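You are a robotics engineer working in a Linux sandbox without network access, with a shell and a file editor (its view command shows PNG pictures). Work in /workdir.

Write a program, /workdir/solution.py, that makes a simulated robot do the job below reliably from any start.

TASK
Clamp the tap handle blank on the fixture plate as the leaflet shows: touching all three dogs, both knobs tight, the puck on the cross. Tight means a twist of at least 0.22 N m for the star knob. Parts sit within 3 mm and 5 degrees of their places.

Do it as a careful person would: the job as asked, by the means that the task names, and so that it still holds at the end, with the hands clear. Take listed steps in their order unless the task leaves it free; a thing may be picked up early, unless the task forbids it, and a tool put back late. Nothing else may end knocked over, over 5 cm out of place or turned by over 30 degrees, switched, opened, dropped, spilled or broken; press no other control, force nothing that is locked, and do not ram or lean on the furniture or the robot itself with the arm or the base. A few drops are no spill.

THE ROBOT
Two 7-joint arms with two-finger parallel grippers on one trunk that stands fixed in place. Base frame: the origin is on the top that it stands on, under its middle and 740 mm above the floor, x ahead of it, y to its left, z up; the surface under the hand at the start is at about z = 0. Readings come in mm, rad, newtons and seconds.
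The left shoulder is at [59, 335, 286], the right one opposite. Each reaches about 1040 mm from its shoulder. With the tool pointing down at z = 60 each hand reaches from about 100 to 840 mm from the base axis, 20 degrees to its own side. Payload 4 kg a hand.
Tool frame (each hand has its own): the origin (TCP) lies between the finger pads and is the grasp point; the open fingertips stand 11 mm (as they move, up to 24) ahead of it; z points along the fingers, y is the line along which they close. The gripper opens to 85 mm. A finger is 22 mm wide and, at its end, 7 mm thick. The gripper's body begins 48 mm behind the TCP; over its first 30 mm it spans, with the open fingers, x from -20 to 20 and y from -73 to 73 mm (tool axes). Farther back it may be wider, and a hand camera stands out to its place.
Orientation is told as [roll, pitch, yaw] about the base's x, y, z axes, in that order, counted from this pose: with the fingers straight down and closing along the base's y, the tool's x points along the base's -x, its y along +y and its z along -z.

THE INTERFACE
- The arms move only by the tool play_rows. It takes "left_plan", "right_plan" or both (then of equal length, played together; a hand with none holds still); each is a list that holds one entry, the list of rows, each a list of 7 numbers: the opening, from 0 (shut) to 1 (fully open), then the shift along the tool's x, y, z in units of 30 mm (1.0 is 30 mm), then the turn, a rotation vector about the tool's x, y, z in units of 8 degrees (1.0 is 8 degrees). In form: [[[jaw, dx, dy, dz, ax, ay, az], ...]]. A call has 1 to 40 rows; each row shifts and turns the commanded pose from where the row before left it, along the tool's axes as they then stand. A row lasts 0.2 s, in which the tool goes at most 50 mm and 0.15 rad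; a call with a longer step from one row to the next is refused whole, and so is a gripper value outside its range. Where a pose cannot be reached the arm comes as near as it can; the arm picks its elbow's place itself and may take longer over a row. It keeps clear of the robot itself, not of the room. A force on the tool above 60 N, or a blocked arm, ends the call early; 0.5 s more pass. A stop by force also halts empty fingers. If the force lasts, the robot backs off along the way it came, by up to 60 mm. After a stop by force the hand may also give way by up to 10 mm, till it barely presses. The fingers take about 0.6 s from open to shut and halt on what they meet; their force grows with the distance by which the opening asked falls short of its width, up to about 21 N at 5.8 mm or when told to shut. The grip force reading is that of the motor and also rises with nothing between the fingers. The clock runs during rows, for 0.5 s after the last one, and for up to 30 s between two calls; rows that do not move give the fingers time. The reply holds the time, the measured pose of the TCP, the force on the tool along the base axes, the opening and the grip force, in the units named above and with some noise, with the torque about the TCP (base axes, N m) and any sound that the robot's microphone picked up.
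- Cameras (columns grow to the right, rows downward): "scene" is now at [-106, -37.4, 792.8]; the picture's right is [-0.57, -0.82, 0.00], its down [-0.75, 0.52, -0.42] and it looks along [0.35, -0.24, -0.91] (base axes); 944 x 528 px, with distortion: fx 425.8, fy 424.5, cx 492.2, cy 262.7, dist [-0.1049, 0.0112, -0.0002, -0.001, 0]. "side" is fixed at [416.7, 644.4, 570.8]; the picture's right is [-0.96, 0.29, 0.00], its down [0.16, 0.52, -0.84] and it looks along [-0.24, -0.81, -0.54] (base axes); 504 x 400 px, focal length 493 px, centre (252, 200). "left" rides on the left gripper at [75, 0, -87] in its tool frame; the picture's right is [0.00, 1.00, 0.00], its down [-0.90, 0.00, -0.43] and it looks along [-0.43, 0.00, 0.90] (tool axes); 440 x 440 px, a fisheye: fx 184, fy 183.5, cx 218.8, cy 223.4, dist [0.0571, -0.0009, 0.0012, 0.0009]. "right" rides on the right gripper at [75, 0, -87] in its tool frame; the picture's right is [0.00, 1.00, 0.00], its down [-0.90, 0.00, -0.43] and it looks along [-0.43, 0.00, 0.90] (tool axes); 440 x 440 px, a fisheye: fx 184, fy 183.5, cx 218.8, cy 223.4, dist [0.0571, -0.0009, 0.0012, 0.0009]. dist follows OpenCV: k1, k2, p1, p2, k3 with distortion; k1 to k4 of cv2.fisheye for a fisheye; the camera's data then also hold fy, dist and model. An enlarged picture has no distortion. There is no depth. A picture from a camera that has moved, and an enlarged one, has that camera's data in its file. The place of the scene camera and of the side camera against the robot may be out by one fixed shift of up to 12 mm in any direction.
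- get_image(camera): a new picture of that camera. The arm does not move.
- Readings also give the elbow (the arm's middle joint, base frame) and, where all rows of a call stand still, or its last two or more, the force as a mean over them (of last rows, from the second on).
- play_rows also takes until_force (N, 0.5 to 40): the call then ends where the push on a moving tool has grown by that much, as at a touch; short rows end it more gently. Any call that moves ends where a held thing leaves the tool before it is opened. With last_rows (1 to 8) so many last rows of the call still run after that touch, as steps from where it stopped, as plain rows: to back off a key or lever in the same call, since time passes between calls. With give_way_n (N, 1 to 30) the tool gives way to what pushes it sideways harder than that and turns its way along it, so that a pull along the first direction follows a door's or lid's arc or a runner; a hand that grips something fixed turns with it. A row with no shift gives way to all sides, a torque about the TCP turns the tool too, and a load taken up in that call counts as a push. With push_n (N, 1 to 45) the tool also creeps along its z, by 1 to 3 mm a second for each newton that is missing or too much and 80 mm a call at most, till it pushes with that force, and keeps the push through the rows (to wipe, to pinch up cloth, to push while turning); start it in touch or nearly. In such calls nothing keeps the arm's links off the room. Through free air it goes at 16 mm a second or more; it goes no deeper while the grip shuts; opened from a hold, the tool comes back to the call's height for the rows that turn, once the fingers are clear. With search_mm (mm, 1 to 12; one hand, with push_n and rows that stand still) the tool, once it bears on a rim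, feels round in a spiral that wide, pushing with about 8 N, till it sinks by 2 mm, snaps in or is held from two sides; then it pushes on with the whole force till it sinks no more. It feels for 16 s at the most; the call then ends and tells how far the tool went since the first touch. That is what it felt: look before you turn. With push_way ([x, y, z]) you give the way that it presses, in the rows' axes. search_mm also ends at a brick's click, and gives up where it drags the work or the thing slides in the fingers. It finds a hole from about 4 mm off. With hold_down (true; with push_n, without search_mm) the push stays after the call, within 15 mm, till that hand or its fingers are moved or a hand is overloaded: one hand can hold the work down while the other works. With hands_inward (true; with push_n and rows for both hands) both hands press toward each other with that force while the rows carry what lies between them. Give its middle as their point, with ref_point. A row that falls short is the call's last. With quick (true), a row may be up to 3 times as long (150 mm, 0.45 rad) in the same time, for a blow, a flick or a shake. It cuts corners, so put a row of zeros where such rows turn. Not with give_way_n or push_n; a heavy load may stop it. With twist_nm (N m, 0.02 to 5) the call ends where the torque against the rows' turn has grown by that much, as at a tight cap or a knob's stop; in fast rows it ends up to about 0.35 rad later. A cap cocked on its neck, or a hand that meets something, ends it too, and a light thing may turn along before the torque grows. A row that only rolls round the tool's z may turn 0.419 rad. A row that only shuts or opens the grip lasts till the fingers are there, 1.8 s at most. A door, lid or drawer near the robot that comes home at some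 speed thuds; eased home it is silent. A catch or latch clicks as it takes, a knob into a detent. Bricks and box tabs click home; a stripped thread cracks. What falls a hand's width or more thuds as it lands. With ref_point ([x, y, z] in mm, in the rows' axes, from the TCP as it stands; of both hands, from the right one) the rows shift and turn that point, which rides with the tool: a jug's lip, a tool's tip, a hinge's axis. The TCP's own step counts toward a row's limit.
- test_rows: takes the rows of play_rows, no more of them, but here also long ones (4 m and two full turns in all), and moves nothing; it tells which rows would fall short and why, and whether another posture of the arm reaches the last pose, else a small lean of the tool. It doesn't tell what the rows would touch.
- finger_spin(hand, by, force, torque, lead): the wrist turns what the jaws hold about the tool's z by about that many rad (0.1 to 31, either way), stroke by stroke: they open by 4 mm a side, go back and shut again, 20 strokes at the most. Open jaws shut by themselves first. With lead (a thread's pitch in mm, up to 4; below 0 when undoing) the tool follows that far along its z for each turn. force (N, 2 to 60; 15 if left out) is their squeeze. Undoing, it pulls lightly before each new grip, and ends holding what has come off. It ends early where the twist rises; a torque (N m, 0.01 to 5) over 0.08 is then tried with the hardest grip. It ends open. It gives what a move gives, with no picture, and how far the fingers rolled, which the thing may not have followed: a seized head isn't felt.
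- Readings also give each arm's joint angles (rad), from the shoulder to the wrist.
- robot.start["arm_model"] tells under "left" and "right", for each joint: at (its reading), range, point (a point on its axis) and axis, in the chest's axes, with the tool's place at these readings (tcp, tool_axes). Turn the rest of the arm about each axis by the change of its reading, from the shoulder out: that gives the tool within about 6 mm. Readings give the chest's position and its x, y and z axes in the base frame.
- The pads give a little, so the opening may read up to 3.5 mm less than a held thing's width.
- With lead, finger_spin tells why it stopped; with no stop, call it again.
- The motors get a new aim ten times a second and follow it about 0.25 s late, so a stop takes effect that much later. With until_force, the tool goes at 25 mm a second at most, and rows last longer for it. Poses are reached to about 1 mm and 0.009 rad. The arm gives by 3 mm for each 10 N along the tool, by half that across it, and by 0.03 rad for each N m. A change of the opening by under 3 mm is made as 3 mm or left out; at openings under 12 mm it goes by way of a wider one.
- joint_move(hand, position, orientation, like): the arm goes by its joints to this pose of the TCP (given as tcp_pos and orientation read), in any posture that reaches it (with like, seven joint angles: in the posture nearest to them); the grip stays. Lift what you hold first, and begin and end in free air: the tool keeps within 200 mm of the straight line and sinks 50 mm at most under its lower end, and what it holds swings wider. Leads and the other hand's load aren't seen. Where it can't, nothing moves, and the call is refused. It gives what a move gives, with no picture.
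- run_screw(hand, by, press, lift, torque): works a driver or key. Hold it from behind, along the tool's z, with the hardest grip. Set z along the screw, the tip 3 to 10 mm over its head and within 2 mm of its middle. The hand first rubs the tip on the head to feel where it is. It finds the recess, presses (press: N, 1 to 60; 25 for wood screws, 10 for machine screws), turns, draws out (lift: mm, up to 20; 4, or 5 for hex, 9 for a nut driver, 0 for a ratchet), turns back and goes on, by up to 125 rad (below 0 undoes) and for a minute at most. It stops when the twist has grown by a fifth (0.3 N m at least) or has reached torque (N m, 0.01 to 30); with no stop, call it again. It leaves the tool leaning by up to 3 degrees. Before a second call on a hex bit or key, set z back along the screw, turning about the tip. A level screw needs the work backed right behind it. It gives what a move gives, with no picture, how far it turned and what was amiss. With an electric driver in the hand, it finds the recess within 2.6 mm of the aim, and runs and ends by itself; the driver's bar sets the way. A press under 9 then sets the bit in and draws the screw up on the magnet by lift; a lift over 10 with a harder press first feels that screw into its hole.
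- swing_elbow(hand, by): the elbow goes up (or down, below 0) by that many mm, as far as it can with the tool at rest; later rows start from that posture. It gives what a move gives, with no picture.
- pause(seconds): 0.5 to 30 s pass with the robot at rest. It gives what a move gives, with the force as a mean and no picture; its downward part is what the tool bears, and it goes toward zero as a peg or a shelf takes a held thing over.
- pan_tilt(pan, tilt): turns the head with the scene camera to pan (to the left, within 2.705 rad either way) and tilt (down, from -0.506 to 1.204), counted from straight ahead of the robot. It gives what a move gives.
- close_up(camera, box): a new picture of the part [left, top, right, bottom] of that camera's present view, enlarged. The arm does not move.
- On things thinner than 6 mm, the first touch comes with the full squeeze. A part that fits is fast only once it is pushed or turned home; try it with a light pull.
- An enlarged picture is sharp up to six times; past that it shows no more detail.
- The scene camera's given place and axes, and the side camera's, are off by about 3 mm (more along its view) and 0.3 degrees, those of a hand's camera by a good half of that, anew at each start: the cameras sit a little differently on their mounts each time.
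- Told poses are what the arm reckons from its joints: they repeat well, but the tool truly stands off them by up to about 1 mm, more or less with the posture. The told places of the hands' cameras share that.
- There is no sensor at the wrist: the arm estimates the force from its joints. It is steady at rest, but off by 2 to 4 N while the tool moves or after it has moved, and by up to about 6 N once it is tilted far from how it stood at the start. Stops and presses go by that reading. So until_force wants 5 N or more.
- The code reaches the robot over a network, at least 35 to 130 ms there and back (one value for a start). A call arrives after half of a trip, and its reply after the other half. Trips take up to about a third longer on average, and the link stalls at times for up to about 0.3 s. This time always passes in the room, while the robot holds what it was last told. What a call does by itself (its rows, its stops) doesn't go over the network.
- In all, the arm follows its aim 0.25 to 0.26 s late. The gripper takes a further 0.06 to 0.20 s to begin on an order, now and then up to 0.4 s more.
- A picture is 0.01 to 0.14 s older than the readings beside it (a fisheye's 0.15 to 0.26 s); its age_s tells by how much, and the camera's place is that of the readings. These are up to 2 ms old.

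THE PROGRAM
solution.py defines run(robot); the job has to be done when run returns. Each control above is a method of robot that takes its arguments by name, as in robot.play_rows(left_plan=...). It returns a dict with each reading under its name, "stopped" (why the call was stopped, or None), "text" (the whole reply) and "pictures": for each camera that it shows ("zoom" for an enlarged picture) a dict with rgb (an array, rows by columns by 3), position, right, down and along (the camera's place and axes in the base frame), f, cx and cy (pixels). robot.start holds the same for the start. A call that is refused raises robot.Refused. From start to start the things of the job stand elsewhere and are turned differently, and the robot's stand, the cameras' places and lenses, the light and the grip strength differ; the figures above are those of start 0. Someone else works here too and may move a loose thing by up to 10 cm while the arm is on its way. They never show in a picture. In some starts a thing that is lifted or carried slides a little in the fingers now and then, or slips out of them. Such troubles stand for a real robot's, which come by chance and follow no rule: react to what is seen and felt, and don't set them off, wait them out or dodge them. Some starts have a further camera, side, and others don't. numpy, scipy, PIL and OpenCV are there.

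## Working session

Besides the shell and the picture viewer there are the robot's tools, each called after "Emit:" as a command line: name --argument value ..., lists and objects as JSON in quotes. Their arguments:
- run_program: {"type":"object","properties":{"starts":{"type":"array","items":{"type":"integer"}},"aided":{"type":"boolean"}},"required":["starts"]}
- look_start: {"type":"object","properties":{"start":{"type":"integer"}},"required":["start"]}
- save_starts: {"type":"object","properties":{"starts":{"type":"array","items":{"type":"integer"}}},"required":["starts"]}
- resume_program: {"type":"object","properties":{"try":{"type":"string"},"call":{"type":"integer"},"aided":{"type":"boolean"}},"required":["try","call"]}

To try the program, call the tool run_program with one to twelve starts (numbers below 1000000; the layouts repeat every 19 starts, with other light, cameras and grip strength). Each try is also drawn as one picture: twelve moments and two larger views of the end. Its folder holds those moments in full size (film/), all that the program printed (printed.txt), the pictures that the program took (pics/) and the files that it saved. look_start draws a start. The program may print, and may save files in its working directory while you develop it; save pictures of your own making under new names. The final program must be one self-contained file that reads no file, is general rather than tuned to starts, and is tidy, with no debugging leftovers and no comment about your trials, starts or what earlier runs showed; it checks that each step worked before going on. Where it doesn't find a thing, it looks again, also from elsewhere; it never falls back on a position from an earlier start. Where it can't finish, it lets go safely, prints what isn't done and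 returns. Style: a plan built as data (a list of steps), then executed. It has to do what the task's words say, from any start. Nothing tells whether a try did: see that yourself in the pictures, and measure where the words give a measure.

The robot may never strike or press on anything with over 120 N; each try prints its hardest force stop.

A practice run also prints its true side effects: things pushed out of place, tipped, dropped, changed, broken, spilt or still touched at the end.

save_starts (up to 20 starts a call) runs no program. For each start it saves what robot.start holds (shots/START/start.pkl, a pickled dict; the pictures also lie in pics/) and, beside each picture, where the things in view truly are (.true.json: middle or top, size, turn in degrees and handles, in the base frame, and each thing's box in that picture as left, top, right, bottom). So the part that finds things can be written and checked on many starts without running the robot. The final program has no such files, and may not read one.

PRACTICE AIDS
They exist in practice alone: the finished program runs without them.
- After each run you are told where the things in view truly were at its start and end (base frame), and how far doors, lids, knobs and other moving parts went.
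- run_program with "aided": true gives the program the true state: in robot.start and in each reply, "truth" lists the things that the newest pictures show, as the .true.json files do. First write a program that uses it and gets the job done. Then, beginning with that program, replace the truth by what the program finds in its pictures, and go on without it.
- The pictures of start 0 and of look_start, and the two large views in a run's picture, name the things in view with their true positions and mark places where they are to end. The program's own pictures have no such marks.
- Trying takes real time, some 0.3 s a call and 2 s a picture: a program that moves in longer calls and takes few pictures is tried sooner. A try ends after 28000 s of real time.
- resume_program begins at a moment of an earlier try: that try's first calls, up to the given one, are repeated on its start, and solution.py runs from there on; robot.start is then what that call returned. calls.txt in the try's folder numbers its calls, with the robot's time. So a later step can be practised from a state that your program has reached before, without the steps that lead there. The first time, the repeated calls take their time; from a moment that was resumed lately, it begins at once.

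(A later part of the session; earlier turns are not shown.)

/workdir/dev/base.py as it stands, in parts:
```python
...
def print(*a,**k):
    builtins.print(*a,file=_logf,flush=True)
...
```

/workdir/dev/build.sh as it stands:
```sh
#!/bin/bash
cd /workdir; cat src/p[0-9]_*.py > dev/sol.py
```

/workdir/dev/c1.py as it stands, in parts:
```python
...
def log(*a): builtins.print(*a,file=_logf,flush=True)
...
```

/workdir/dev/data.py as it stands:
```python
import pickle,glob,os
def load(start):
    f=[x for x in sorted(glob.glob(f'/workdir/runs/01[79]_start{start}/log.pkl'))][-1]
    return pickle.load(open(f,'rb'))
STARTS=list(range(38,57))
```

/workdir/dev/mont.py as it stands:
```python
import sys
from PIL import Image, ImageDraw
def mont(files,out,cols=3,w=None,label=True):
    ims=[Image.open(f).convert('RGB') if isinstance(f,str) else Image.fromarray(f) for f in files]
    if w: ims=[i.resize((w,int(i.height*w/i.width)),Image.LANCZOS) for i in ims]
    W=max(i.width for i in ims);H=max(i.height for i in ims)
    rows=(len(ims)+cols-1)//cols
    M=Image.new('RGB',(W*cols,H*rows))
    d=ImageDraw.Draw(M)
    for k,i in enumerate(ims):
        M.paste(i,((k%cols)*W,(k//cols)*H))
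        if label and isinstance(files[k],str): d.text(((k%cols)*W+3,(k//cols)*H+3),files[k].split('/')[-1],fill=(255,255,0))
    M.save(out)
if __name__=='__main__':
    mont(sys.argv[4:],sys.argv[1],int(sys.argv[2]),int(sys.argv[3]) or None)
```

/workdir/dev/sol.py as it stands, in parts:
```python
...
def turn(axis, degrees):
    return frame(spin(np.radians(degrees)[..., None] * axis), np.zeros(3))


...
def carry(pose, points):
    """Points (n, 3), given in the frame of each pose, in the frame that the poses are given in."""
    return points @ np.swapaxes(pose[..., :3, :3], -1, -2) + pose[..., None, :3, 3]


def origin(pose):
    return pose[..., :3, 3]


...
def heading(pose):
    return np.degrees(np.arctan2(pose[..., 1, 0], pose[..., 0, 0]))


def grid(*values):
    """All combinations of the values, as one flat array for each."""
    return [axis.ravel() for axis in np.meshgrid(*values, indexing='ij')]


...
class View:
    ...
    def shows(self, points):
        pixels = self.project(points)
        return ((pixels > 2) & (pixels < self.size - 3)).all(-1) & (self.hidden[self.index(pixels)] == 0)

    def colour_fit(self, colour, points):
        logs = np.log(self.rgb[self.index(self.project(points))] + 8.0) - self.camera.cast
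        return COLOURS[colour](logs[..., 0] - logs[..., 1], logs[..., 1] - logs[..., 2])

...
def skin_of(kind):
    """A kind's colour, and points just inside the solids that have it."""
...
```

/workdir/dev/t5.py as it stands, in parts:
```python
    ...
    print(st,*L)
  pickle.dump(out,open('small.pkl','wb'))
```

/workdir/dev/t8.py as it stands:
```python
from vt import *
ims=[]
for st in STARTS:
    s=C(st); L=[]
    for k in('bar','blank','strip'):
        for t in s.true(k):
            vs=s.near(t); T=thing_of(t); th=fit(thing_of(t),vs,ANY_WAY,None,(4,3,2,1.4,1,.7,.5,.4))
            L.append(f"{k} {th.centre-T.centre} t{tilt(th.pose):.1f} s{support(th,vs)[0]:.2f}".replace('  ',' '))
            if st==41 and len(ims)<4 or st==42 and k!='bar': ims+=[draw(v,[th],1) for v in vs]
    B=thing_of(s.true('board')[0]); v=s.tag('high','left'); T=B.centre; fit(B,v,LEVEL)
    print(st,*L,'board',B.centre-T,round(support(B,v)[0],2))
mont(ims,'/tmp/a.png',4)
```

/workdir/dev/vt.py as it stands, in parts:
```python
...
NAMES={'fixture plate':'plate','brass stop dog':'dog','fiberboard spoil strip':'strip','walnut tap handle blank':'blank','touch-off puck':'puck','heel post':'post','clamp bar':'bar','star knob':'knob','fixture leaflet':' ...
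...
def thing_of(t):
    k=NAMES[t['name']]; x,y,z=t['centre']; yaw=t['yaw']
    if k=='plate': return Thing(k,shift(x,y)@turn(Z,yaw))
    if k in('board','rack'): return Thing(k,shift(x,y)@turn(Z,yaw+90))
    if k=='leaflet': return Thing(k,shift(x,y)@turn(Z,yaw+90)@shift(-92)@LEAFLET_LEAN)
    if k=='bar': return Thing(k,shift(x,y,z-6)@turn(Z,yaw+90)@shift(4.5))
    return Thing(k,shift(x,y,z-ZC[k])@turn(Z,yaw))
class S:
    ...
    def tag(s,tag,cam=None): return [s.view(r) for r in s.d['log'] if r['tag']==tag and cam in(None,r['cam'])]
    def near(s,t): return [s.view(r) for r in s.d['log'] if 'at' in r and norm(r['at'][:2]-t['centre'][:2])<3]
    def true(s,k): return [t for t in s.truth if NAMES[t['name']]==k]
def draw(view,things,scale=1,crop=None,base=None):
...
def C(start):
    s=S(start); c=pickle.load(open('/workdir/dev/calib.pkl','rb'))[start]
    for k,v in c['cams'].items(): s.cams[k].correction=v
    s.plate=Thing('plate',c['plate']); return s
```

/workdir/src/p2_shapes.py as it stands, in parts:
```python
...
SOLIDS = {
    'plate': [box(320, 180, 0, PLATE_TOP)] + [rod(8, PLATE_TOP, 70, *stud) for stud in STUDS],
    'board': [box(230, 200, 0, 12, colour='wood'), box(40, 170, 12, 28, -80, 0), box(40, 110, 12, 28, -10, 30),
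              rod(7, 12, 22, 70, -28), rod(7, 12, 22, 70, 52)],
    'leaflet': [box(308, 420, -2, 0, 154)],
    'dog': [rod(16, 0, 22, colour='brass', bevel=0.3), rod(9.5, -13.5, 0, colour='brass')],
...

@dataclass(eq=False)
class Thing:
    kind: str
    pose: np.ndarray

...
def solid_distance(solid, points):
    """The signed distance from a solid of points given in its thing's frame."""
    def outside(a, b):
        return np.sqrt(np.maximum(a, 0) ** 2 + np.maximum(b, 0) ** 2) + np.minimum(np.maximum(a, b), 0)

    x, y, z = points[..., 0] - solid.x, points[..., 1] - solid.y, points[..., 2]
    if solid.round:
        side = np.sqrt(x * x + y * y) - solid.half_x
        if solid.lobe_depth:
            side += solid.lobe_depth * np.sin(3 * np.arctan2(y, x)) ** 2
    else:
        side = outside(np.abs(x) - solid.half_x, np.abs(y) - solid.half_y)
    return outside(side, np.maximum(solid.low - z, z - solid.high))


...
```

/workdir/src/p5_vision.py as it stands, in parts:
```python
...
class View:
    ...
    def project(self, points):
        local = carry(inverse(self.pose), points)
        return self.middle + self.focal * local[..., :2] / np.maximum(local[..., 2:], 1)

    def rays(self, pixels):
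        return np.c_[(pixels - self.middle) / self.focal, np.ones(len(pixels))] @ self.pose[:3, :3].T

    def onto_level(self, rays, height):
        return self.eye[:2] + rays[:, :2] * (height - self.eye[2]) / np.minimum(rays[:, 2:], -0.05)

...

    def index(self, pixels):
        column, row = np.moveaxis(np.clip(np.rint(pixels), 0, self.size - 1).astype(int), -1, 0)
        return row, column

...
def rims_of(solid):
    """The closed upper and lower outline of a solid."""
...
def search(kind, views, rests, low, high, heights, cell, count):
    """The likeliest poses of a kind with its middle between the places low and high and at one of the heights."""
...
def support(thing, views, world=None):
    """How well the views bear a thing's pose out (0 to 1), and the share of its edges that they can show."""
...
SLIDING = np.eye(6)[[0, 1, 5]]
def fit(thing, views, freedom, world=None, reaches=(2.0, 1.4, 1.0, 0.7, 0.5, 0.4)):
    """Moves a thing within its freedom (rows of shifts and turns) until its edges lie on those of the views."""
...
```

View /tmp/a.png

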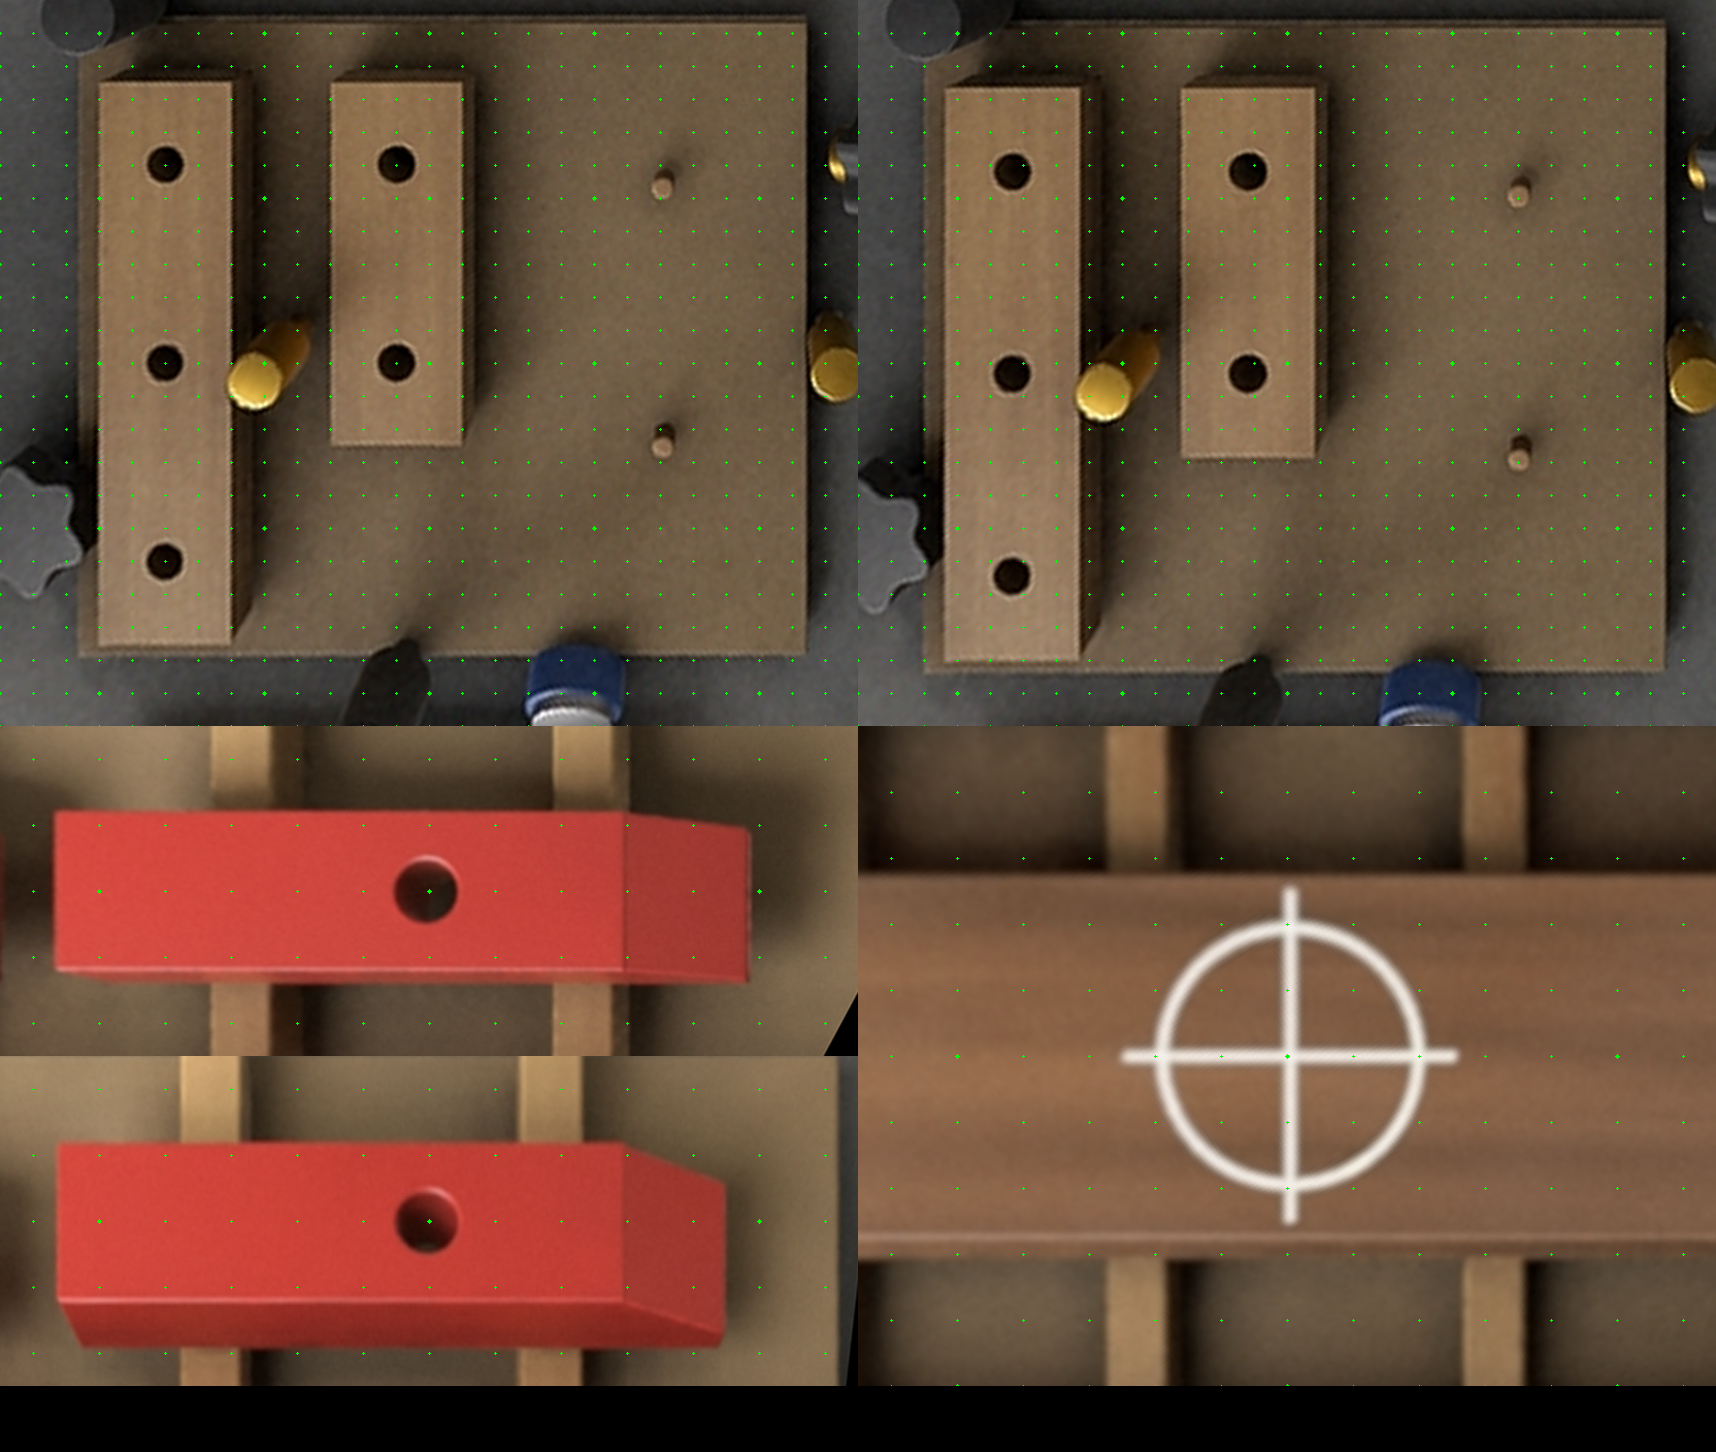

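```bash
cd /workdir/dev; python - <<'E'
s=open('t8.py').read()
s=s.replace("    B=thing_of(s.true('board')[0]); v","    if not s.true('board'): print(st,*L); continue\n    B=thing_of(s.true('board')[0]); v")
open('t8.py','w').write(s)
E
python t8.py | sed 's/\. /.0 /g'
```

```text
38 bar [ 0.97 -0.26 0.39] t1.3 s0.70 bar [ 0.4  0.01 -0.31] t1.3 s0.72 blank [ 0.11 0.41 -0.66] t0.4 s0.65 strip [-0.05 0.35 -2.06] t7.5 s0.69 board [ 0.21 -0.23 -0.52] 0.59
39 bar [-0.26 -0.36 -0.92] t1.7 s0.70 bar [-0.35 -0.35 -0.97] t0.4 s0.69 blank [1.46 0.21 0.56] t0.2 s0.65 strip [-0.58 0.09 -0.59] t0.6 s0.79
40 bar [-1.36 -1.22 0.23] t1.0 s0.75 bar [-1.59 -1.4 -0.12] t1.0 s0.77 blank [-1.42 -0.87 -0.72] t0.4 s0.70 strip [-1.23 -0.24 -0.76] t0.4 s0.80
41 bar [-0.7 -0.35 -0.84] t0.8 s0.72 bar [-0.25 0.42 -1.79] t1.6 s0.69 blank [-0.79 0.71 -2.48] t1.2 s0.65 strip [-0.51 -0.02 -1.78] t6.2 s0.80 board [-0.23 -1.06  0.15] 0.6
42 bar [-0.28 -1.37 -0.82] t0.9 s0.75 bar [-0.68 -0.59 -1.18] t0.3 s0.77 blank [-0.11 -0.86 -1.07] t0.6 s0.67 strip [-0.03 -0.83 -0.7 ] t0.3 s0.74 board [-0.89 -0.82  0.06] 0.68
43 bar [-0.12 -1.29 -0.14] t1.2 s0.76 bar [-0.17 -1.33 -0.37] t1.2 s0.78 blank [-0.18 -0.8 -0.85] t0.8 s0.71 strip [-0.1 -0.33 -4.53] t10.3 s0.69 board [ 0.16 -0.99  0.25] 0.65
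44 bar [ 0.1  1.55 -0.58] t1.2 s0.74 bar [-0.73 2.34 -0.78] t1.5 s0.71 blank [-0.7  1.8 -0.48] t1.1 s0.69 strip [ 0.49 0.86 -1.67] t6.5 s0.80 board [0.27 0.71 0.44] 0.49
45 bar [ 0.37 -0.44 -0.09] t1.3 s0.78 bar [-0.47 -0.08 -0.26] t1.2 s0.70 blank [-0.88 0.07 -0.52] t0.5 s0.61 strip [ 0.42 -0.72 -0.35] t6.1 s0.79 board [-0.22 -0.27  0.05] 0.59
46 bar [-1.17 -0.3 -0.69] t0.6 s0.76 bar [-1.16 0.87 0.36] t1.2 s0.73 blank [-1.47 1.13 -0.66] t1.6 s0.69 strip [ 0.09 0.39 -1.23] t6.8 s0.81
47 bar [-0.05 -0.07 -0.99] t1.2 s0.71 bar [-0.14 0.33 -0.45] t1.1 s0.69 blank [ 0.65 -0.08 -0.13] t0.9 s0.59 strip [-0.13 -0.03 0.23] t0.6 s0.79 board [ 1.18 -1.09 -0.98] 0.67
48 bar [-0.06 0.15 0.3 ] t1.4 s0.70 bar [-0.68 0.5 -0.17] t1.2 s0.70 blank [ 0.08 -0.32 -0.24] t0.7 s0.66 strip [-0.2  0.3  0.71] t0.8 s0.80 board [-0.33  0.01  0.03] 0.56
49 bar [ 1.37 -1.4  0.77] t1.2 s0.66 bar [ 0.04 -1.4 -0.92] t0.5 s0.78 blank [-0.2 -1.24 -1.04] t0.6 s0.68 strip [-0.56 -0.66 -0.43] t0.3 s0.76 board [-0.49 -0.52 -0.57] 0.69
50 bar [-0.01 -0.09 -1.14] t0.9 s0.76 bar [-0.11 -1.08 -2.67] t11.7 s0.59 blank [-0.21 -0.55 -1.62] t0.9 s0.70 strip [-0.77 -0.38 -0.66] t0.3 s0.73 board [-0.15  0.42 -0.81] 0.66
51 bar [ 0.04 0.72 -2.37] t1.9 s0.76 bar [-0.35 -0.28 -0.77] t1.0 s0.70 blank [ 0.15 0.94 -2.26] t1.5 s0.65 strip [-0.42 0.47 -2.16] t8.1 s0.71 board [-0.98 -1.18  0.65] 0.55
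52 bar [0.74 0.15 0.0 ] t2.4 s0.72 bar [ 0.04 0.34 -0.53] t1.0 s0.68 blank [ 0.07 -0.29 -1.09] t0.3 s0.50 strip [-0.22 -0.35 -1.08] t0.8 s0.69 board [-0.01 -1.39 -0.69] 0.7
53 bar [ 1.59 -1.13 0.61] t1.5 s0.63 bar [ 1.32 -0.58 1.04] t0.8 s0.63 blank [ 0.94 -0.48 -0.47] t0.6 s0.56 strip [ 1.53 -0.81 -0.83] t4.5 s0.81 board [ 0.95 -1.14  0.69] 0.53
54 bar [ 0.34 -1.16 0.81] t1.4 s0.68 bar [-0.36 0.13 -1.57] t3.7 s0.58 blank [ 0.36 -0.03 -0.07] t2.4 s0.61 strip [ 0.91 -1.18 1.09] t4.1 s0.75 board [-0.38 -1.22  0.37] 0.58
55 bar [-0.01 0.67 -0.38] t1.5 s0.78 bar [-0.43 0.04 -0.95] t0.5 s0.78 blank [-0.2  0.39 -1.46] t0.7 s0.66 strip [-0.38 0.41 -2.15] t5.0 s0.78
56 bar [ 0.92 -1.01 -2.41] t0.5 s0.73 bar [ 0.61 -1.39 -0.75] t1.3 s0.54 blank [ 0.25 -0.67 -0.23] t0.5 s0.66 strip [ 0.19 -0.12 -0.74] t0.2 s0.81 board [ 1.0   -0.09 -0.72] 0.62
```

View /tmp/a.png

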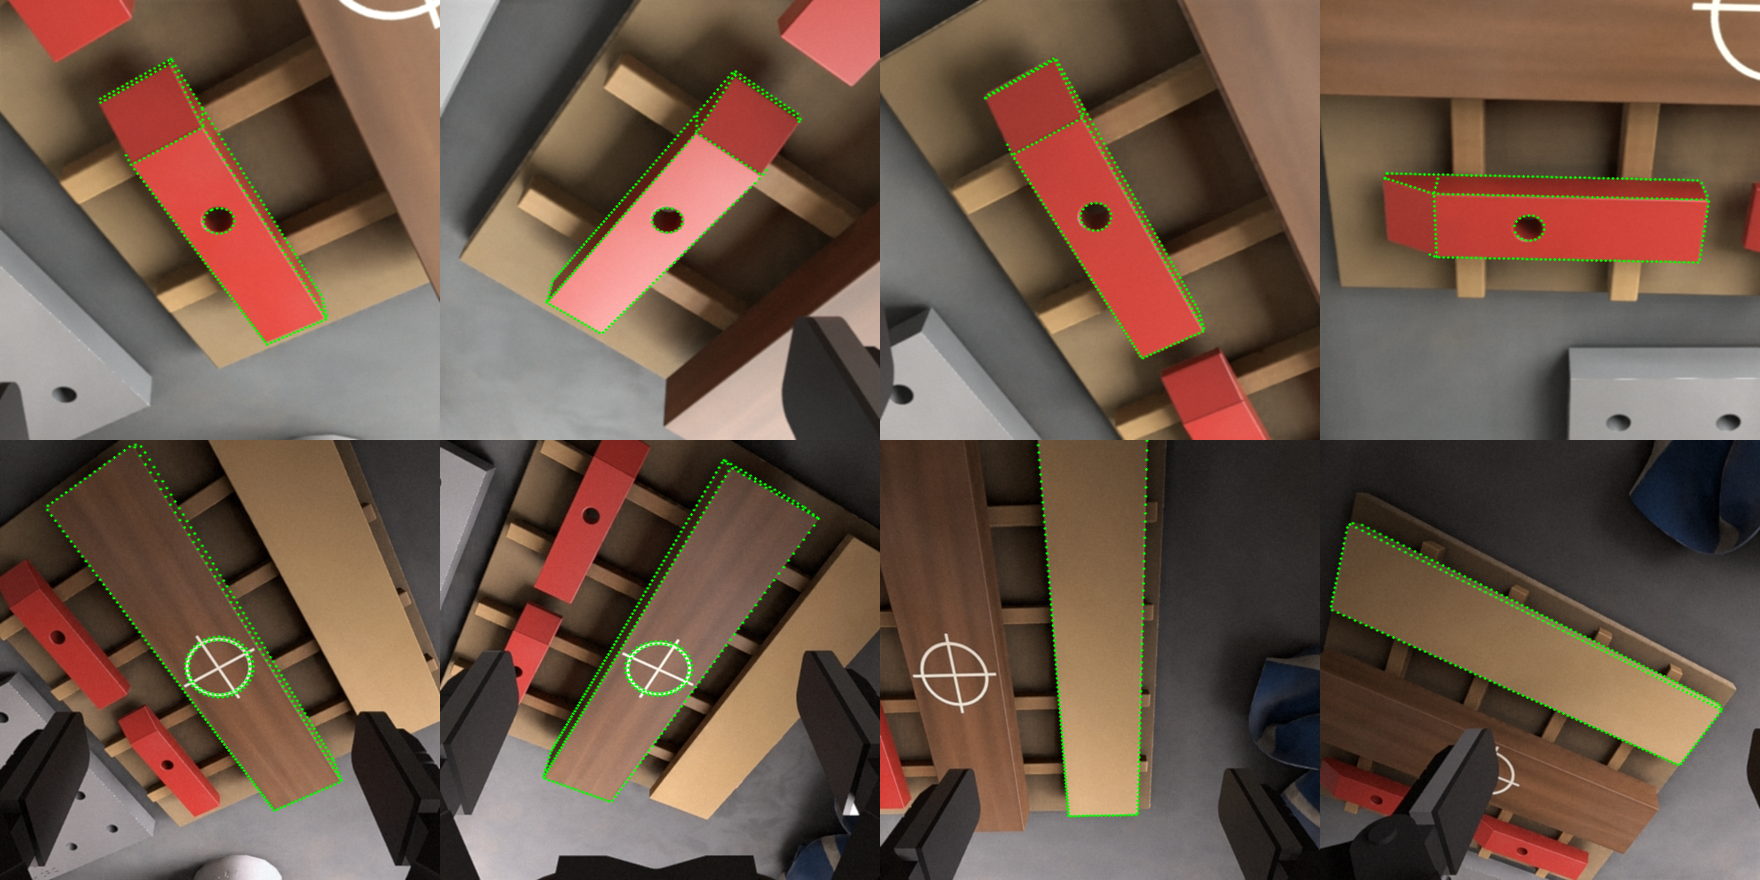

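```bash
cd /workdir && python - <<'E'
s=open('src/p2_shapes.py').read()
s=s.replace("""    return outside(side, np.maximum(solid.low - z, z - solid.high))
""","""    nose, drop = solid.nose
    top = solid.high - drop * np.clip((x - solid.half_x) / nose + 1, 0, 1) if nose else solid.high
    return outside(side, np.maximum(solid.low - z, z - top))
""")
s=s.replace('''

@dataclass(eq=False)
class Thing:''','''

def attitudes(tilts, step, spins=(0,)):
    tilts, azimuths, spins = grid(tilts, np.arange(0, 360, step), spins)
    return (turn(Z, azimuths) @ turn(Y, tilts) @ turn(Z, spins))[(tilts % 180 > 0) | (azimuths == 0)]


RESTS = {  # the ways in which a thing may stand or lie
    'plate': turn(Z, np.arange(0, 360, 3.0)),
    'board': turn(Z, np.arange(0, 360, 3.0)),
    'leaflet': turn(Z, np.arange(-30, 31, 2.0)) @ turn(Y, -59.0),
    'dog': attitudes((0, 25, 48, 70, 90, 105, 180), 15),
    'post': attitudes((0, 25, 48, 70, 90, 102, 180), 15),
    'knob': np.vstack([attitudes((0, 180), 20, range(0, 60, 10)), attitudes((30, 50), 20, (0, 20, 40)),
                       attitudes((90,), 20, (30,))]),
    'puck': attitudes((0, 35, 60, 90, 120, 150, 180), 20),
    'strip': turn(Z, np.arange(0, 180, 2.0)),
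    'blank': turn(Z, np.arange(0, 180, 2.0)),
    'bar': turn(Z, np.arange(0, 360, 4.0)),
}


@dataclass(eq=False)
class Thing:''')
open('src/p2_shapes.py','w').write(s)
s=open('src/p5_vision.py').read()
s=s.replace('''    def index(self, pixels):''','''    def cover_things(self, things):
        for thing in things:
            for solid in SOLIDS[thing.kind]:
                corners = np.clip(self.project(carry(thing.pose, np.vstack(rims_of(solid)))), -9999, 9999)
                cv2.fillConvexPoly(self.hidden, cv2.convexHull(corners.astype(np.int32)), 1)

    def footprint(self):
        """The corners of the part of the table that the view takes in."""
        places = self.onto_level(self.rays(self.size * np.array([[0, 0], [0, 1], [1, 0], [1, 1]])), 20)
        return np.clip([places.min(0), places.max(0)], [-50, -830], [640, 830])

    def index(self, pixels):''')
open('src/p5_vision.py','w').write(s)
E
dev/build.sh; cd dev; cat > t9.py <<'E'
from vt import *
ims=[]
for st in STARTS:
    s=C(st); t0=time.time(); wide=s.tag('wide'); tiles=s.tag('tile'); t1=time.time()
    f=search('board',wide,RESTS['board'],np.array([120.,-450]),np.array([450.,450]),[14.0],3.0,1); t2=time.time()
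    res=[]
    for sc,p in f[:4]:
        p=p.copy(); p[2,3]=0
        th=fit(Thing('board',p),tiles,SLIDING,None,(5,3,2,1.4,1,.7,.5)); res.append((support(th,tiles)[0],sc,th))
    res.sort(key=lambda r:-r[0]); B=res[0][2]; t3=time.time()
    txt=f"{st} board {[np.round(r[:2],2).tolist() for r in res]} {origin(B.pose)[:2]} {heading(B.pose):.1f} "
    f=[]
    for y in range(-400,300,100):
        f+=search('leaflet',wide,RESTS['leaflet'],np.array([440.,y]),np.array([640.,y+100]),[132.0],4.0,1)[:1]
    f.sort(key=lambda r:-r[0]); res=[]
    for sc,p in f[:3]:
        th=fit(Thing('leaflet',p),wide,SLIDING,None,(10,8,5,3,2,1.4)); res.append((support(th,wide)[0],sc,th))
    res.sort(key=lambda r:-r[0]); L=res[0][2]; t4=time.time(); T=s.true('leaflet')[0]
    print(txt,'leaf',[np.round(r[:2],2).tolist() for r in res],L.centre-T['centre'],round(heading(L.pose)-T['yaw']-90,1),np.diff([t0,t1,t2,t3,t4]))
    ims.append(draw(wide[0],[B,L,s.plate]))
mont(ims[:6],'/tmp/a.png',2)
E
python t9.py
```

```text
38 board [[0.7, 0.33], [0.7, 0.45], [0.7, 0.38], [0.34, 0.27]] [289.92  99.71] 0.1  leaf [[0.71, 0.37], [0.71, 0.27], [0.35, 0.23]] [-13.06   1.93  -1.  ] 0.3 [0.34 0.46 0.64 0.5 ]
39 board [[0.33, 0.11], [0.33, 0.19], [0.18, 0.09], [0.14, 0.11]] [244.22 212.94] -0.1  leaf [[0.57, 0.32], [0.46, 0.34], [0.44, 0.26]] [-14.22   0.98  -1.  ] 0.3 [0.32 0.51 0.56 0.45]
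40 board [[0.64, 0.53], [0.64, 0.27], [0.64, 0.28], [0.33, 0.33]] [250.36 198.77] -3.1  leaf [[0.58, 0.35], [0.37, 0.24], [0.3, 0.23]] [-14.06  -1.25  -1.  ] -0.3 [0.34 0.57 0.59 0.47]
41 board [[0.63, 0.33], [0.63, 0.4], [0.63, 0.52], [0.27, 0.3]] [290.73 148.47] -0.1  leaf [[0.71, 0.34], [0.45, 0.23], [0.33, 0.24]] [-13.01  -0.97  -1.  ] -0.0 [0.31 0.46 0.64 0.41]
42 board [[0.63, 0.3], [0.63, 0.3], [0.63, 0.48], [0.29, 0.27]] [289.84 148.95] -0.0  leaf [[0.7, 0.33], [0.7, 0.32], [0.33, 0.22]] [-13.41   0.27  -1.  ] -0.5 [0.31 0.52 0.66 0.53]
43 board [[0.68, 0.4], [0.68, 0.49], [0.68, 0.34], [0.33, 0.26]] [290.56 148.69] -0.0  leaf [[0.77, 0.35], [0.44, 0.22], [0.27, 0.2]] [-13.41  -0.62  -1.  ] 0.2 [0.37 0.72 0.6  0.43]
44 board [[0.61, 0.39], [0.61, 0.51], [0.61, 0.3], [0.31, 0.29]] [290.43 150.6 ] -0.1  leaf [[0.71, 0.32], [0.7, 0.26], [0.27, 0.22]] [-12.82   1.14  -1.  ] 0.3 [0.3  0.45 0.59 0.41]
45 board [[0.65, 0.46], [0.65, 0.5], [0.29, 0.27], [0.29, 0.28]] [243.76 108.57] -1.4  leaf [[0.58, 0.35], [0.17, 0.27], [0.13, 0.26]] [-13.77   2.8   -1.  ] -0.1 [0.31 0.47 0.64 0.47]
46 board [[0.6, 0.4], [0.6, 0.41], [0.6, 0.27], [0.09, 0.28]] [289.49 250.96] 0.2  leaf [[0.68, 0.34], [0.46, 0.23], [0.21, 0.21]] [-13.24   3.09  -1.  ] 0.2 [0.33 0.46 0.55 0.44]
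47 board [[0.58, 0.33], [0.58, 0.34], [0.58, 0.51], [0.1, 0.31]] [290.3  249.77] 0.1  leaf [[0.68, 0.34], [0.45, 0.25], [0.44, 0.21]] [-12.9    1.86  -1.  ] 0.1 [0.33 0.49 0.56 0.48]
48 board [[0.61, 0.37], [0.61, 0.35], [0.61, 0.46], [0.27, 0.3]] [289.46 149.53] 0.1  leaf [[0.69, 0.31], [0.69, 0.3], [0.42, 0.21]] [-13.12   3.06  -1.  ] 0.0 [0.3  0.48 0.7  0.49]
49 board [[0.64, 0.24], [0.64, 0.28], [0.64, 0.45], [0.28, 0.19]] [290.59 149.07] -0.1  leaf [[0.69, 0.32], [0.69, 0.31], [0.5, 0.22]] [-13.33   1.81  -1.  ] -0.4 [0.3  0.49 0.66 0.49]
50 board [[0.72, 0.39], [0.72, 0.32], [0.72, 0.45], [0.14, 0.3]] [290.26 251.  ] 0.0  leaf [[0.68, 0.31], [0.68, 0.32], [0.27, 0.24]] [-13.05   3.27  -1.  ] -0.3 [0.3  0.56 0.56 0.47]
51 board [[0.69, 0.36], [0.69, 0.21], [0.69, 0.41], [0.28, 0.18]] [283.98  91.58] 3.9  leaf [[0.68, 0.32], [0.21, 0.28], [0.18, 0.32]] [-13.62   3.26  -1.  ] 0.1 [0.31 0.54 0.57 0.44]
52 board [[0.59, 0.34], [0.59, 0.34], [0.15, 0.24], [0.15, 0.25]] [286.97 247.7 ] -3.9  leaf [[0.7, 0.34], [0.7, 0.25], [0.45, 0.24]] [-12.96   0.98  -1.  ] 0.2 [0.34 0.49 0.59 0.48]
53 board [[0.67, 0.51], [0.67, 0.33], [0.67, 0.29], [0.29, 0.28]] [241.02  99.29] -0.0  leaf [[0.68, 0.34], [0.36, 0.25], [0.24, 0.24]] [-12.66   2.    -1.  ] 0.2 [0.35 0.47 0.67 0.44]
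54 board [[0.68, 0.48], [0.68, 0.47], [0.28, 0.31], [0.21, 0.31]] [225.23 100.35] 2.1  leaf [[0.67, 0.35], [0.36, 0.23], [0.22, 0.24]] [-13.66   3.32  -1.  ] 0.4 [0.33 0.5  0.65 0.56]
55 board [[0.63, 0.48], [0.62, 0.55], [0.31, 0.33], [0.14, 0.3]] [245.64 189.84] 2.0  leaf [[0.68, 0.35], [0.22, 0.23], [0.14, 0.24]] [-13.8    3.52  -1.  ] -0.0 [0.35 0.58 0.58 0.42]
56 board [[0.6, 0.18], [0.6, 0.42], [0.6, 0.28], [0.3, 0.23]] [289.49 200.37] 0.3  leaf [[0.7, 0.35], [0.43, 0.23], [0.42, 0.2]] [-12.89   2.91  -1.  ] -0.1 [0.31 0.5  0.66 0.52]
```

View /tmp/a.png

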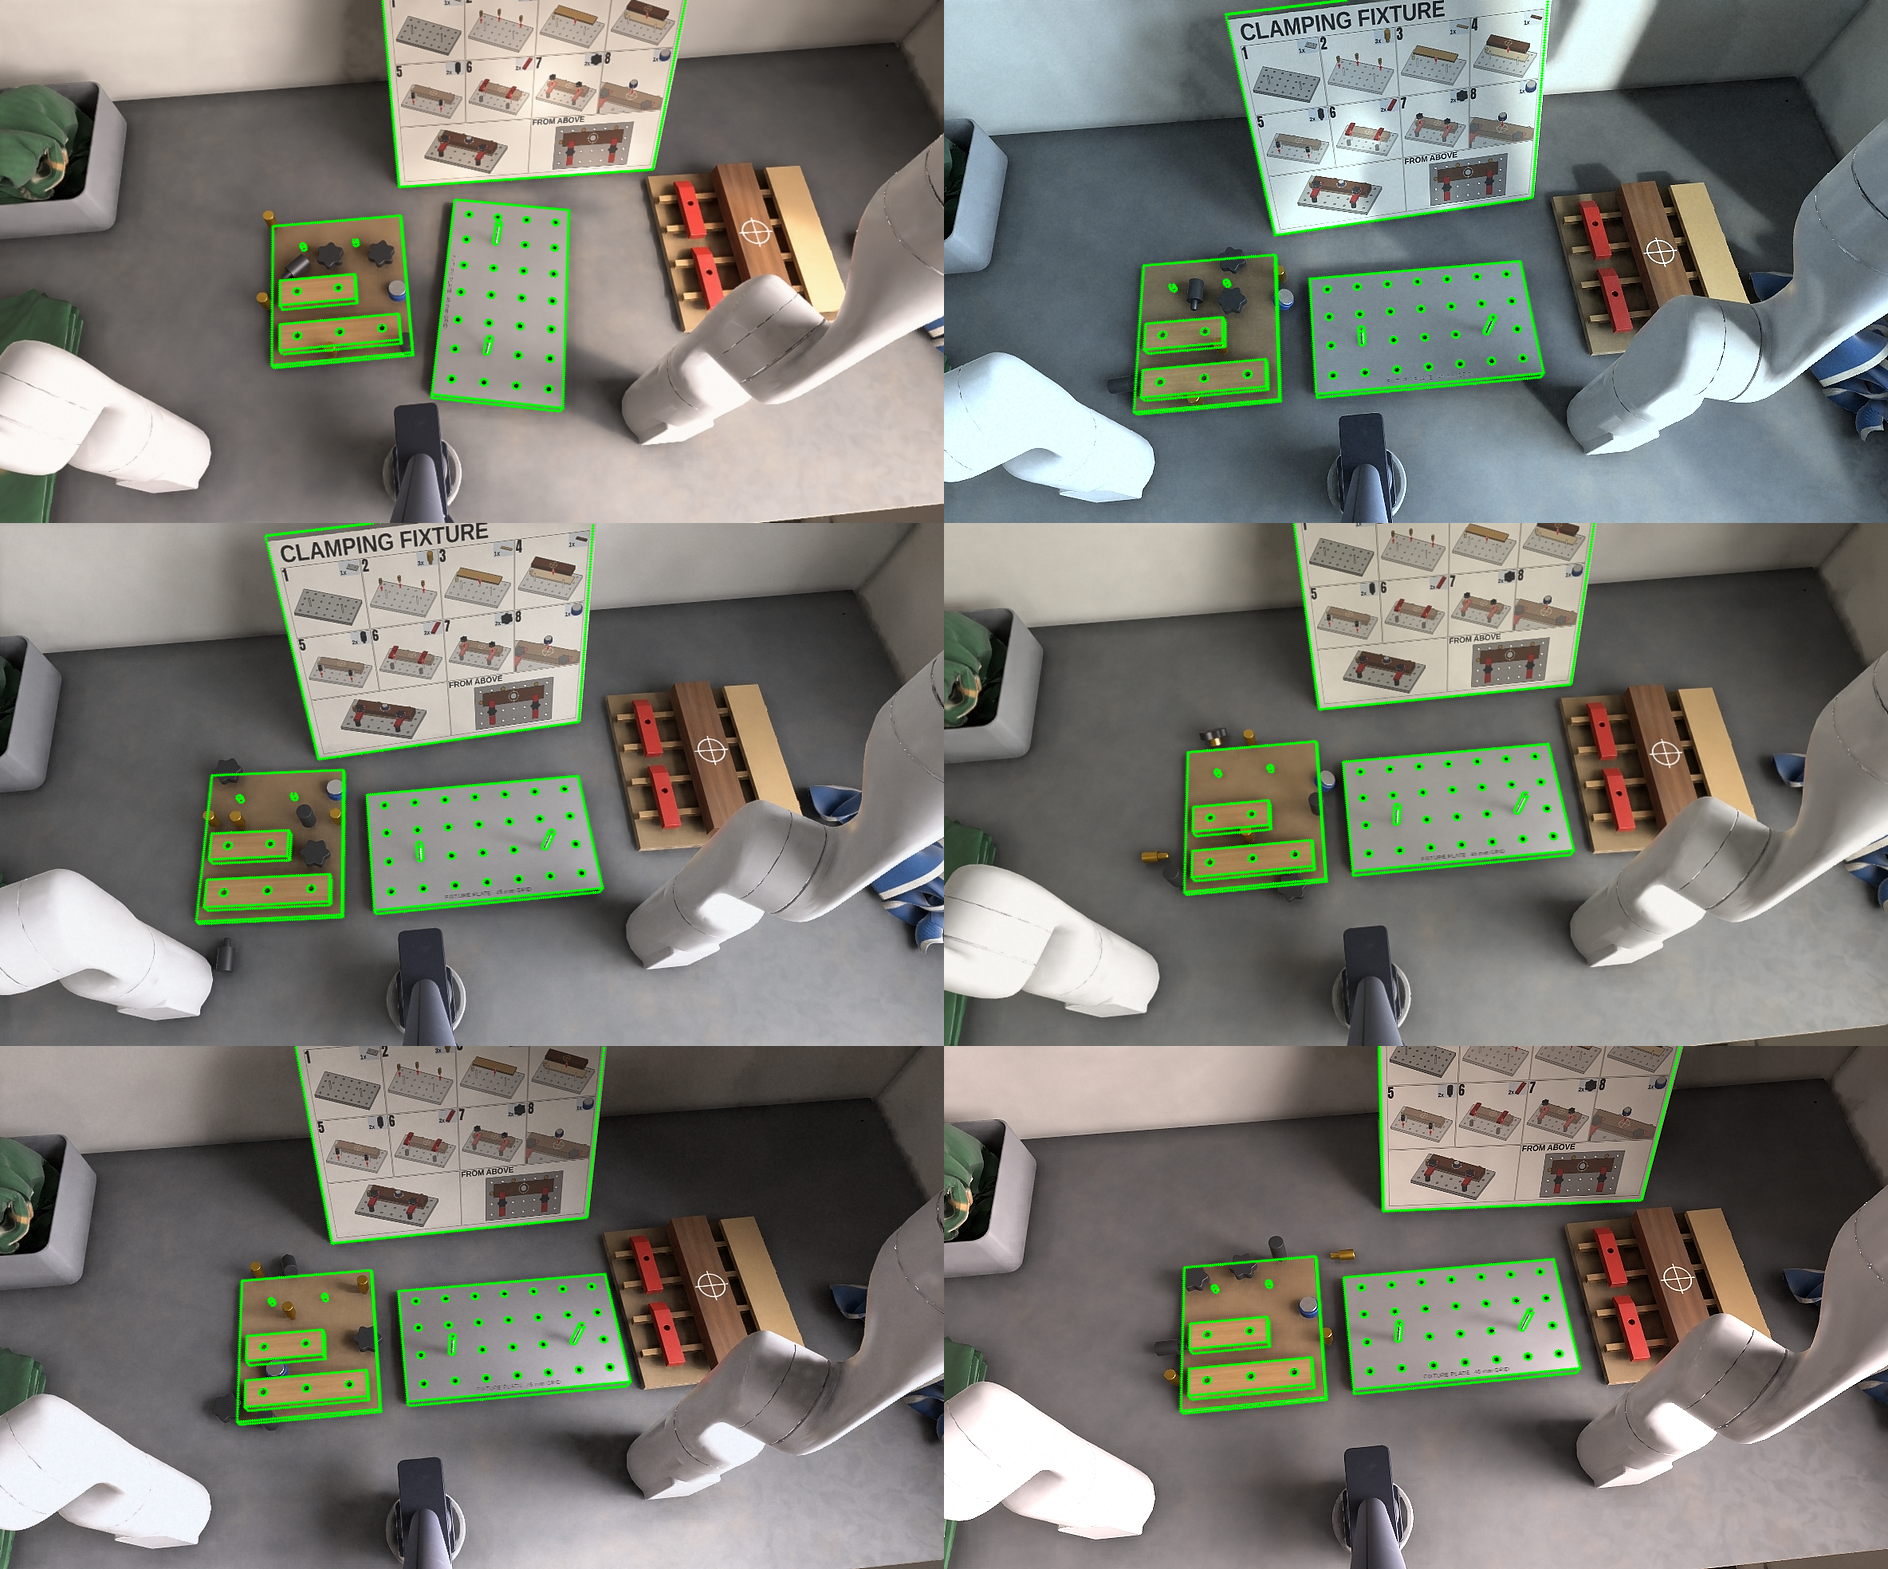

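```bash
cd /workdir/dev; cat > t10.py <<'E'
from vt import *
import pickle
small=pickle.load(open('small.pkl','rb'))
def cast(rgb): 
    l=np.log(rgb[::4,::4].reshape(-1,3)+8.0); return np.median(l-l[:,1:2],0)
D={}
for st in STARTS:
    s=C(st); P=s.d['start']['pictures']; o=[]
    for cam in('scene','left','right'):
        c=cast(P[cam]['rgb']); c2=cast((s.tag('wide') if cam=='scene' else s.tag('calib',cam))[0].rgb); s.cams[cam].cast=c
        o.append(f"{cam} {c[::2]} {c2[::2]}")
    print(st,*o)
    for t in s.truth:
        k=NAMES[t['name']]; col,skin=skin_of(k)
        if not col: continue
        th=Thing(k,small[st,k,tuple(t['centre'])]) if (st,k,tuple(t['centre'])) in small else thing_of(t)
        for v in s.tag('tile')+s.near(t):
            p=carry(th.pose,skin); p=p[v.shows(p)]
            if len(p)<len(skin): continue
            l=np.log(v.rgb[v.index(v.project(p))]+8.0)-v.camera.cast
            D.setdefault((k,v.camera.name=='scene'),[]).append(np.r_[np.median(l[:,0]-l[:,1]),np.median(l[:,1]-l[:,2]),v.colour_fit(col,p).mean()])
for k,v in sorted(D.items()):
    v=np.array(v); print(k,len(v),*[np.percentile(v[:,i],[0,5,50,95,100]) for i in range(3)])
E
python t10.py
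```

```text
38 scene [ 0.07 -0.05] [ 0.06 -0.04] left [ 0.05 -0.02] [ 0.05 -0.01] right [ 0.06 -0.05] [ 0.05 -0.02]
39 scene [-0.11  0.04] [-0.1   0.04] left [ 0.02 -0.04] [ 0.03 -0.04] right [ 0.01 -0.02] [-0.01  0.  ]
40 scene [0.02 0.  ] [ 0.02 -0.01] left [ 0.04 -0.02] [0.04 0.  ] right [0. 0.] [-0.02  0.03]
41 scene [ 0.03 -0.06] [ 0.02 -0.04] left [ 0.02 -0.03] [ 0.01 -0.01] right [ 0.01 -0.02] [ 0.01 -0.01]
42 scene [ 0.05 -0.02] [0.04 0.  ] left [ 0.05 -0.01] [0.05 0.01] right [0.05 0.  ] [0.04 0.01]
43 scene [ 0.07 -0.02] [ 0.07 -0.02] left [0.05 0.  ] [0.05 0.02] right [0.01 0.  ] [0.   0.04]
44 scene [ 0.04 -0.04] [ 0.03 -0.03] left [ 0.06 -0.06] [ 0.05 -0.04] right [ 0.04 -0.04] [ 0.03 -0.02]
45 scene [ 0.07 -0.06] [ 0.07 -0.06] left [ 0.05 -0.06] [ 0.04 -0.04] right [ 0.05 -0.04] [0.02 0.  ]
46 scene [ 0.05 -0.08] [ 0.04 -0.08] left [ 0.02 -0.09] [ 0.03 -0.08] right [ 0.07 -0.1 ] [ 0.07 -0.08]
47 scene [ 0.09 -0.07] [ 0.09 -0.06] left [ 0.04 -0.03] [ 0.04 -0.02] right [ 0.02 -0.02] [ 0.02 -0.01]
48 scene [ 0.08 -0.06] [ 0.07 -0.05] left [ 0.03 -0.03] [0.02 0.01] right [ 0.04 -0.02] [0.03 0.  ]
49 scene [ 0.02 -0.02] [ 0.01 -0.01] left [0. 0.] [-0.01  0.03] right [0. 0.] [-0.01  0.04]
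50 scene [ 0.07 -0.04] [ 0.07 -0.05] left [ 0.06 -0.06] [ 0.06 -0.04] right [ 0.09 -0.06] [ 0.07 -0.03]
51 scene [ 0.07 -0.06] [ 0.05 -0.04] left [ 0.03 -0.02] [0.02 0.  ] right [ 0.04 -0.03] [0.01 0.01]
52 scene [0.01 0.  ] [0.01 0.  ] left [0. 0.] [-0.01  0.03] right [0. 0.] [0.   0.02]
53 scene [ 0.07 -0.03] [ 0.06 -0.01] left [ 0.07 -0.04] [ 0.06 -0.02] right [ 0.07 -0.05] [ 0.05 -0.02]
54 scene [ 0.08 -0.05] [ 0.07 -0.04] left [ 0.11 -0.06] [ 0.09 -0.04] right [ 0.16 -0.11] [ 0.15 -0.07]
55 scene [ 0.07 -0.04] [ 0.07 -0.04] left [ 0.06 -0.04] [ 0.05 -0.02] right [0.03 0.  ] [0.02 0.02]
56 scene [0.01 0.02] [0.   0.03] left [0.   0.02] [-0.02  0.07] right [0.   0.02] [0.   0.05]
('bar', False) 73 [0.45 0.62 0.92 1.08 1.12] [0.03 0.06 0.11 0.19 0.2 ] [0.26 0.43 0.83 1.   1.  ]
('bar', True) 46 [0.46 0.86 0.98 1.12 1.15] [0.05 0.08 0.14 0.21 0.23] [0.5  0.68 0.95 1.   1.  ]
('blank', False) 24 [0.23 0.23 0.29 0.34 0.35] [0.15 0.15 0.26 0.34 0.34] [0.74 0.87 0.98 1.   1.  ]
('dog', False) 114 [0.22 0.23 0.27 0.38 0.4 ] [0.7  0.8  0.96 1.05 1.11] [0.62 0.68 0.87 0.97 1.  ]
('dog', True) 93 [0.19 0.22 0.28 0.35 0.37] [0.56 0.7  0.98 1.07 1.14] [0.46 0.61 0.85 0.98 1.  ]
('knob', False) 76 [-0.04 -0.03 -0.01  0.    0.01] [-0.06 -0.05 -0.03 -0.01  0.03] [0.86 0.92 1.   1.   1.  ]
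('knob', True) 48 [-0.04 -0.03 -0.01  0.    0.02] [-0.06 -0.06 -0.03 -0.01  0.  ] [0.87 0.96 1.   1.   1.  ]
('post', False) 76 [-0.02 -0.02  0.01  0.06  0.1 ] [-0.07 -0.05 -0.01  0.08  0.1 ] [0.75 0.79 1.   1.   1.  ]
('post', True) 53 [-0.04 -0.03 -0.01  0.03  0.06] [-0.07 -0.06 -0.03  0.01  0.02] [0.88 0.98 1.   1.   1.  ]
('puck', False) 38 [-0.5  -0.23 -0.07 -0.01  0.02] [-0.6  -0.4  -0.19 -0.03  0.02] [0.   0.32 0.5  0.79 1.  ]
('puck', True) 35 [-0.44 -0.41 -0.15 -0.02 -0.  ] [-0.55 -0.54 -0.25 -0.04  0.  ] [0.25 0.35 0.5  1.   1.  ]
('strip', False) 24 [0.06 0.07 0.15 0.18 0.21] [0.2  0.22 0.27 0.33 0.34] [0.5  0.5  0.95 1.   1.  ]
('strip', True) 1 [0.2 0.2 0.2 0.2 0.2] [0.34 0.34 0.34 0.34 0.34] [1. 1. 1. 1. 1.]
```

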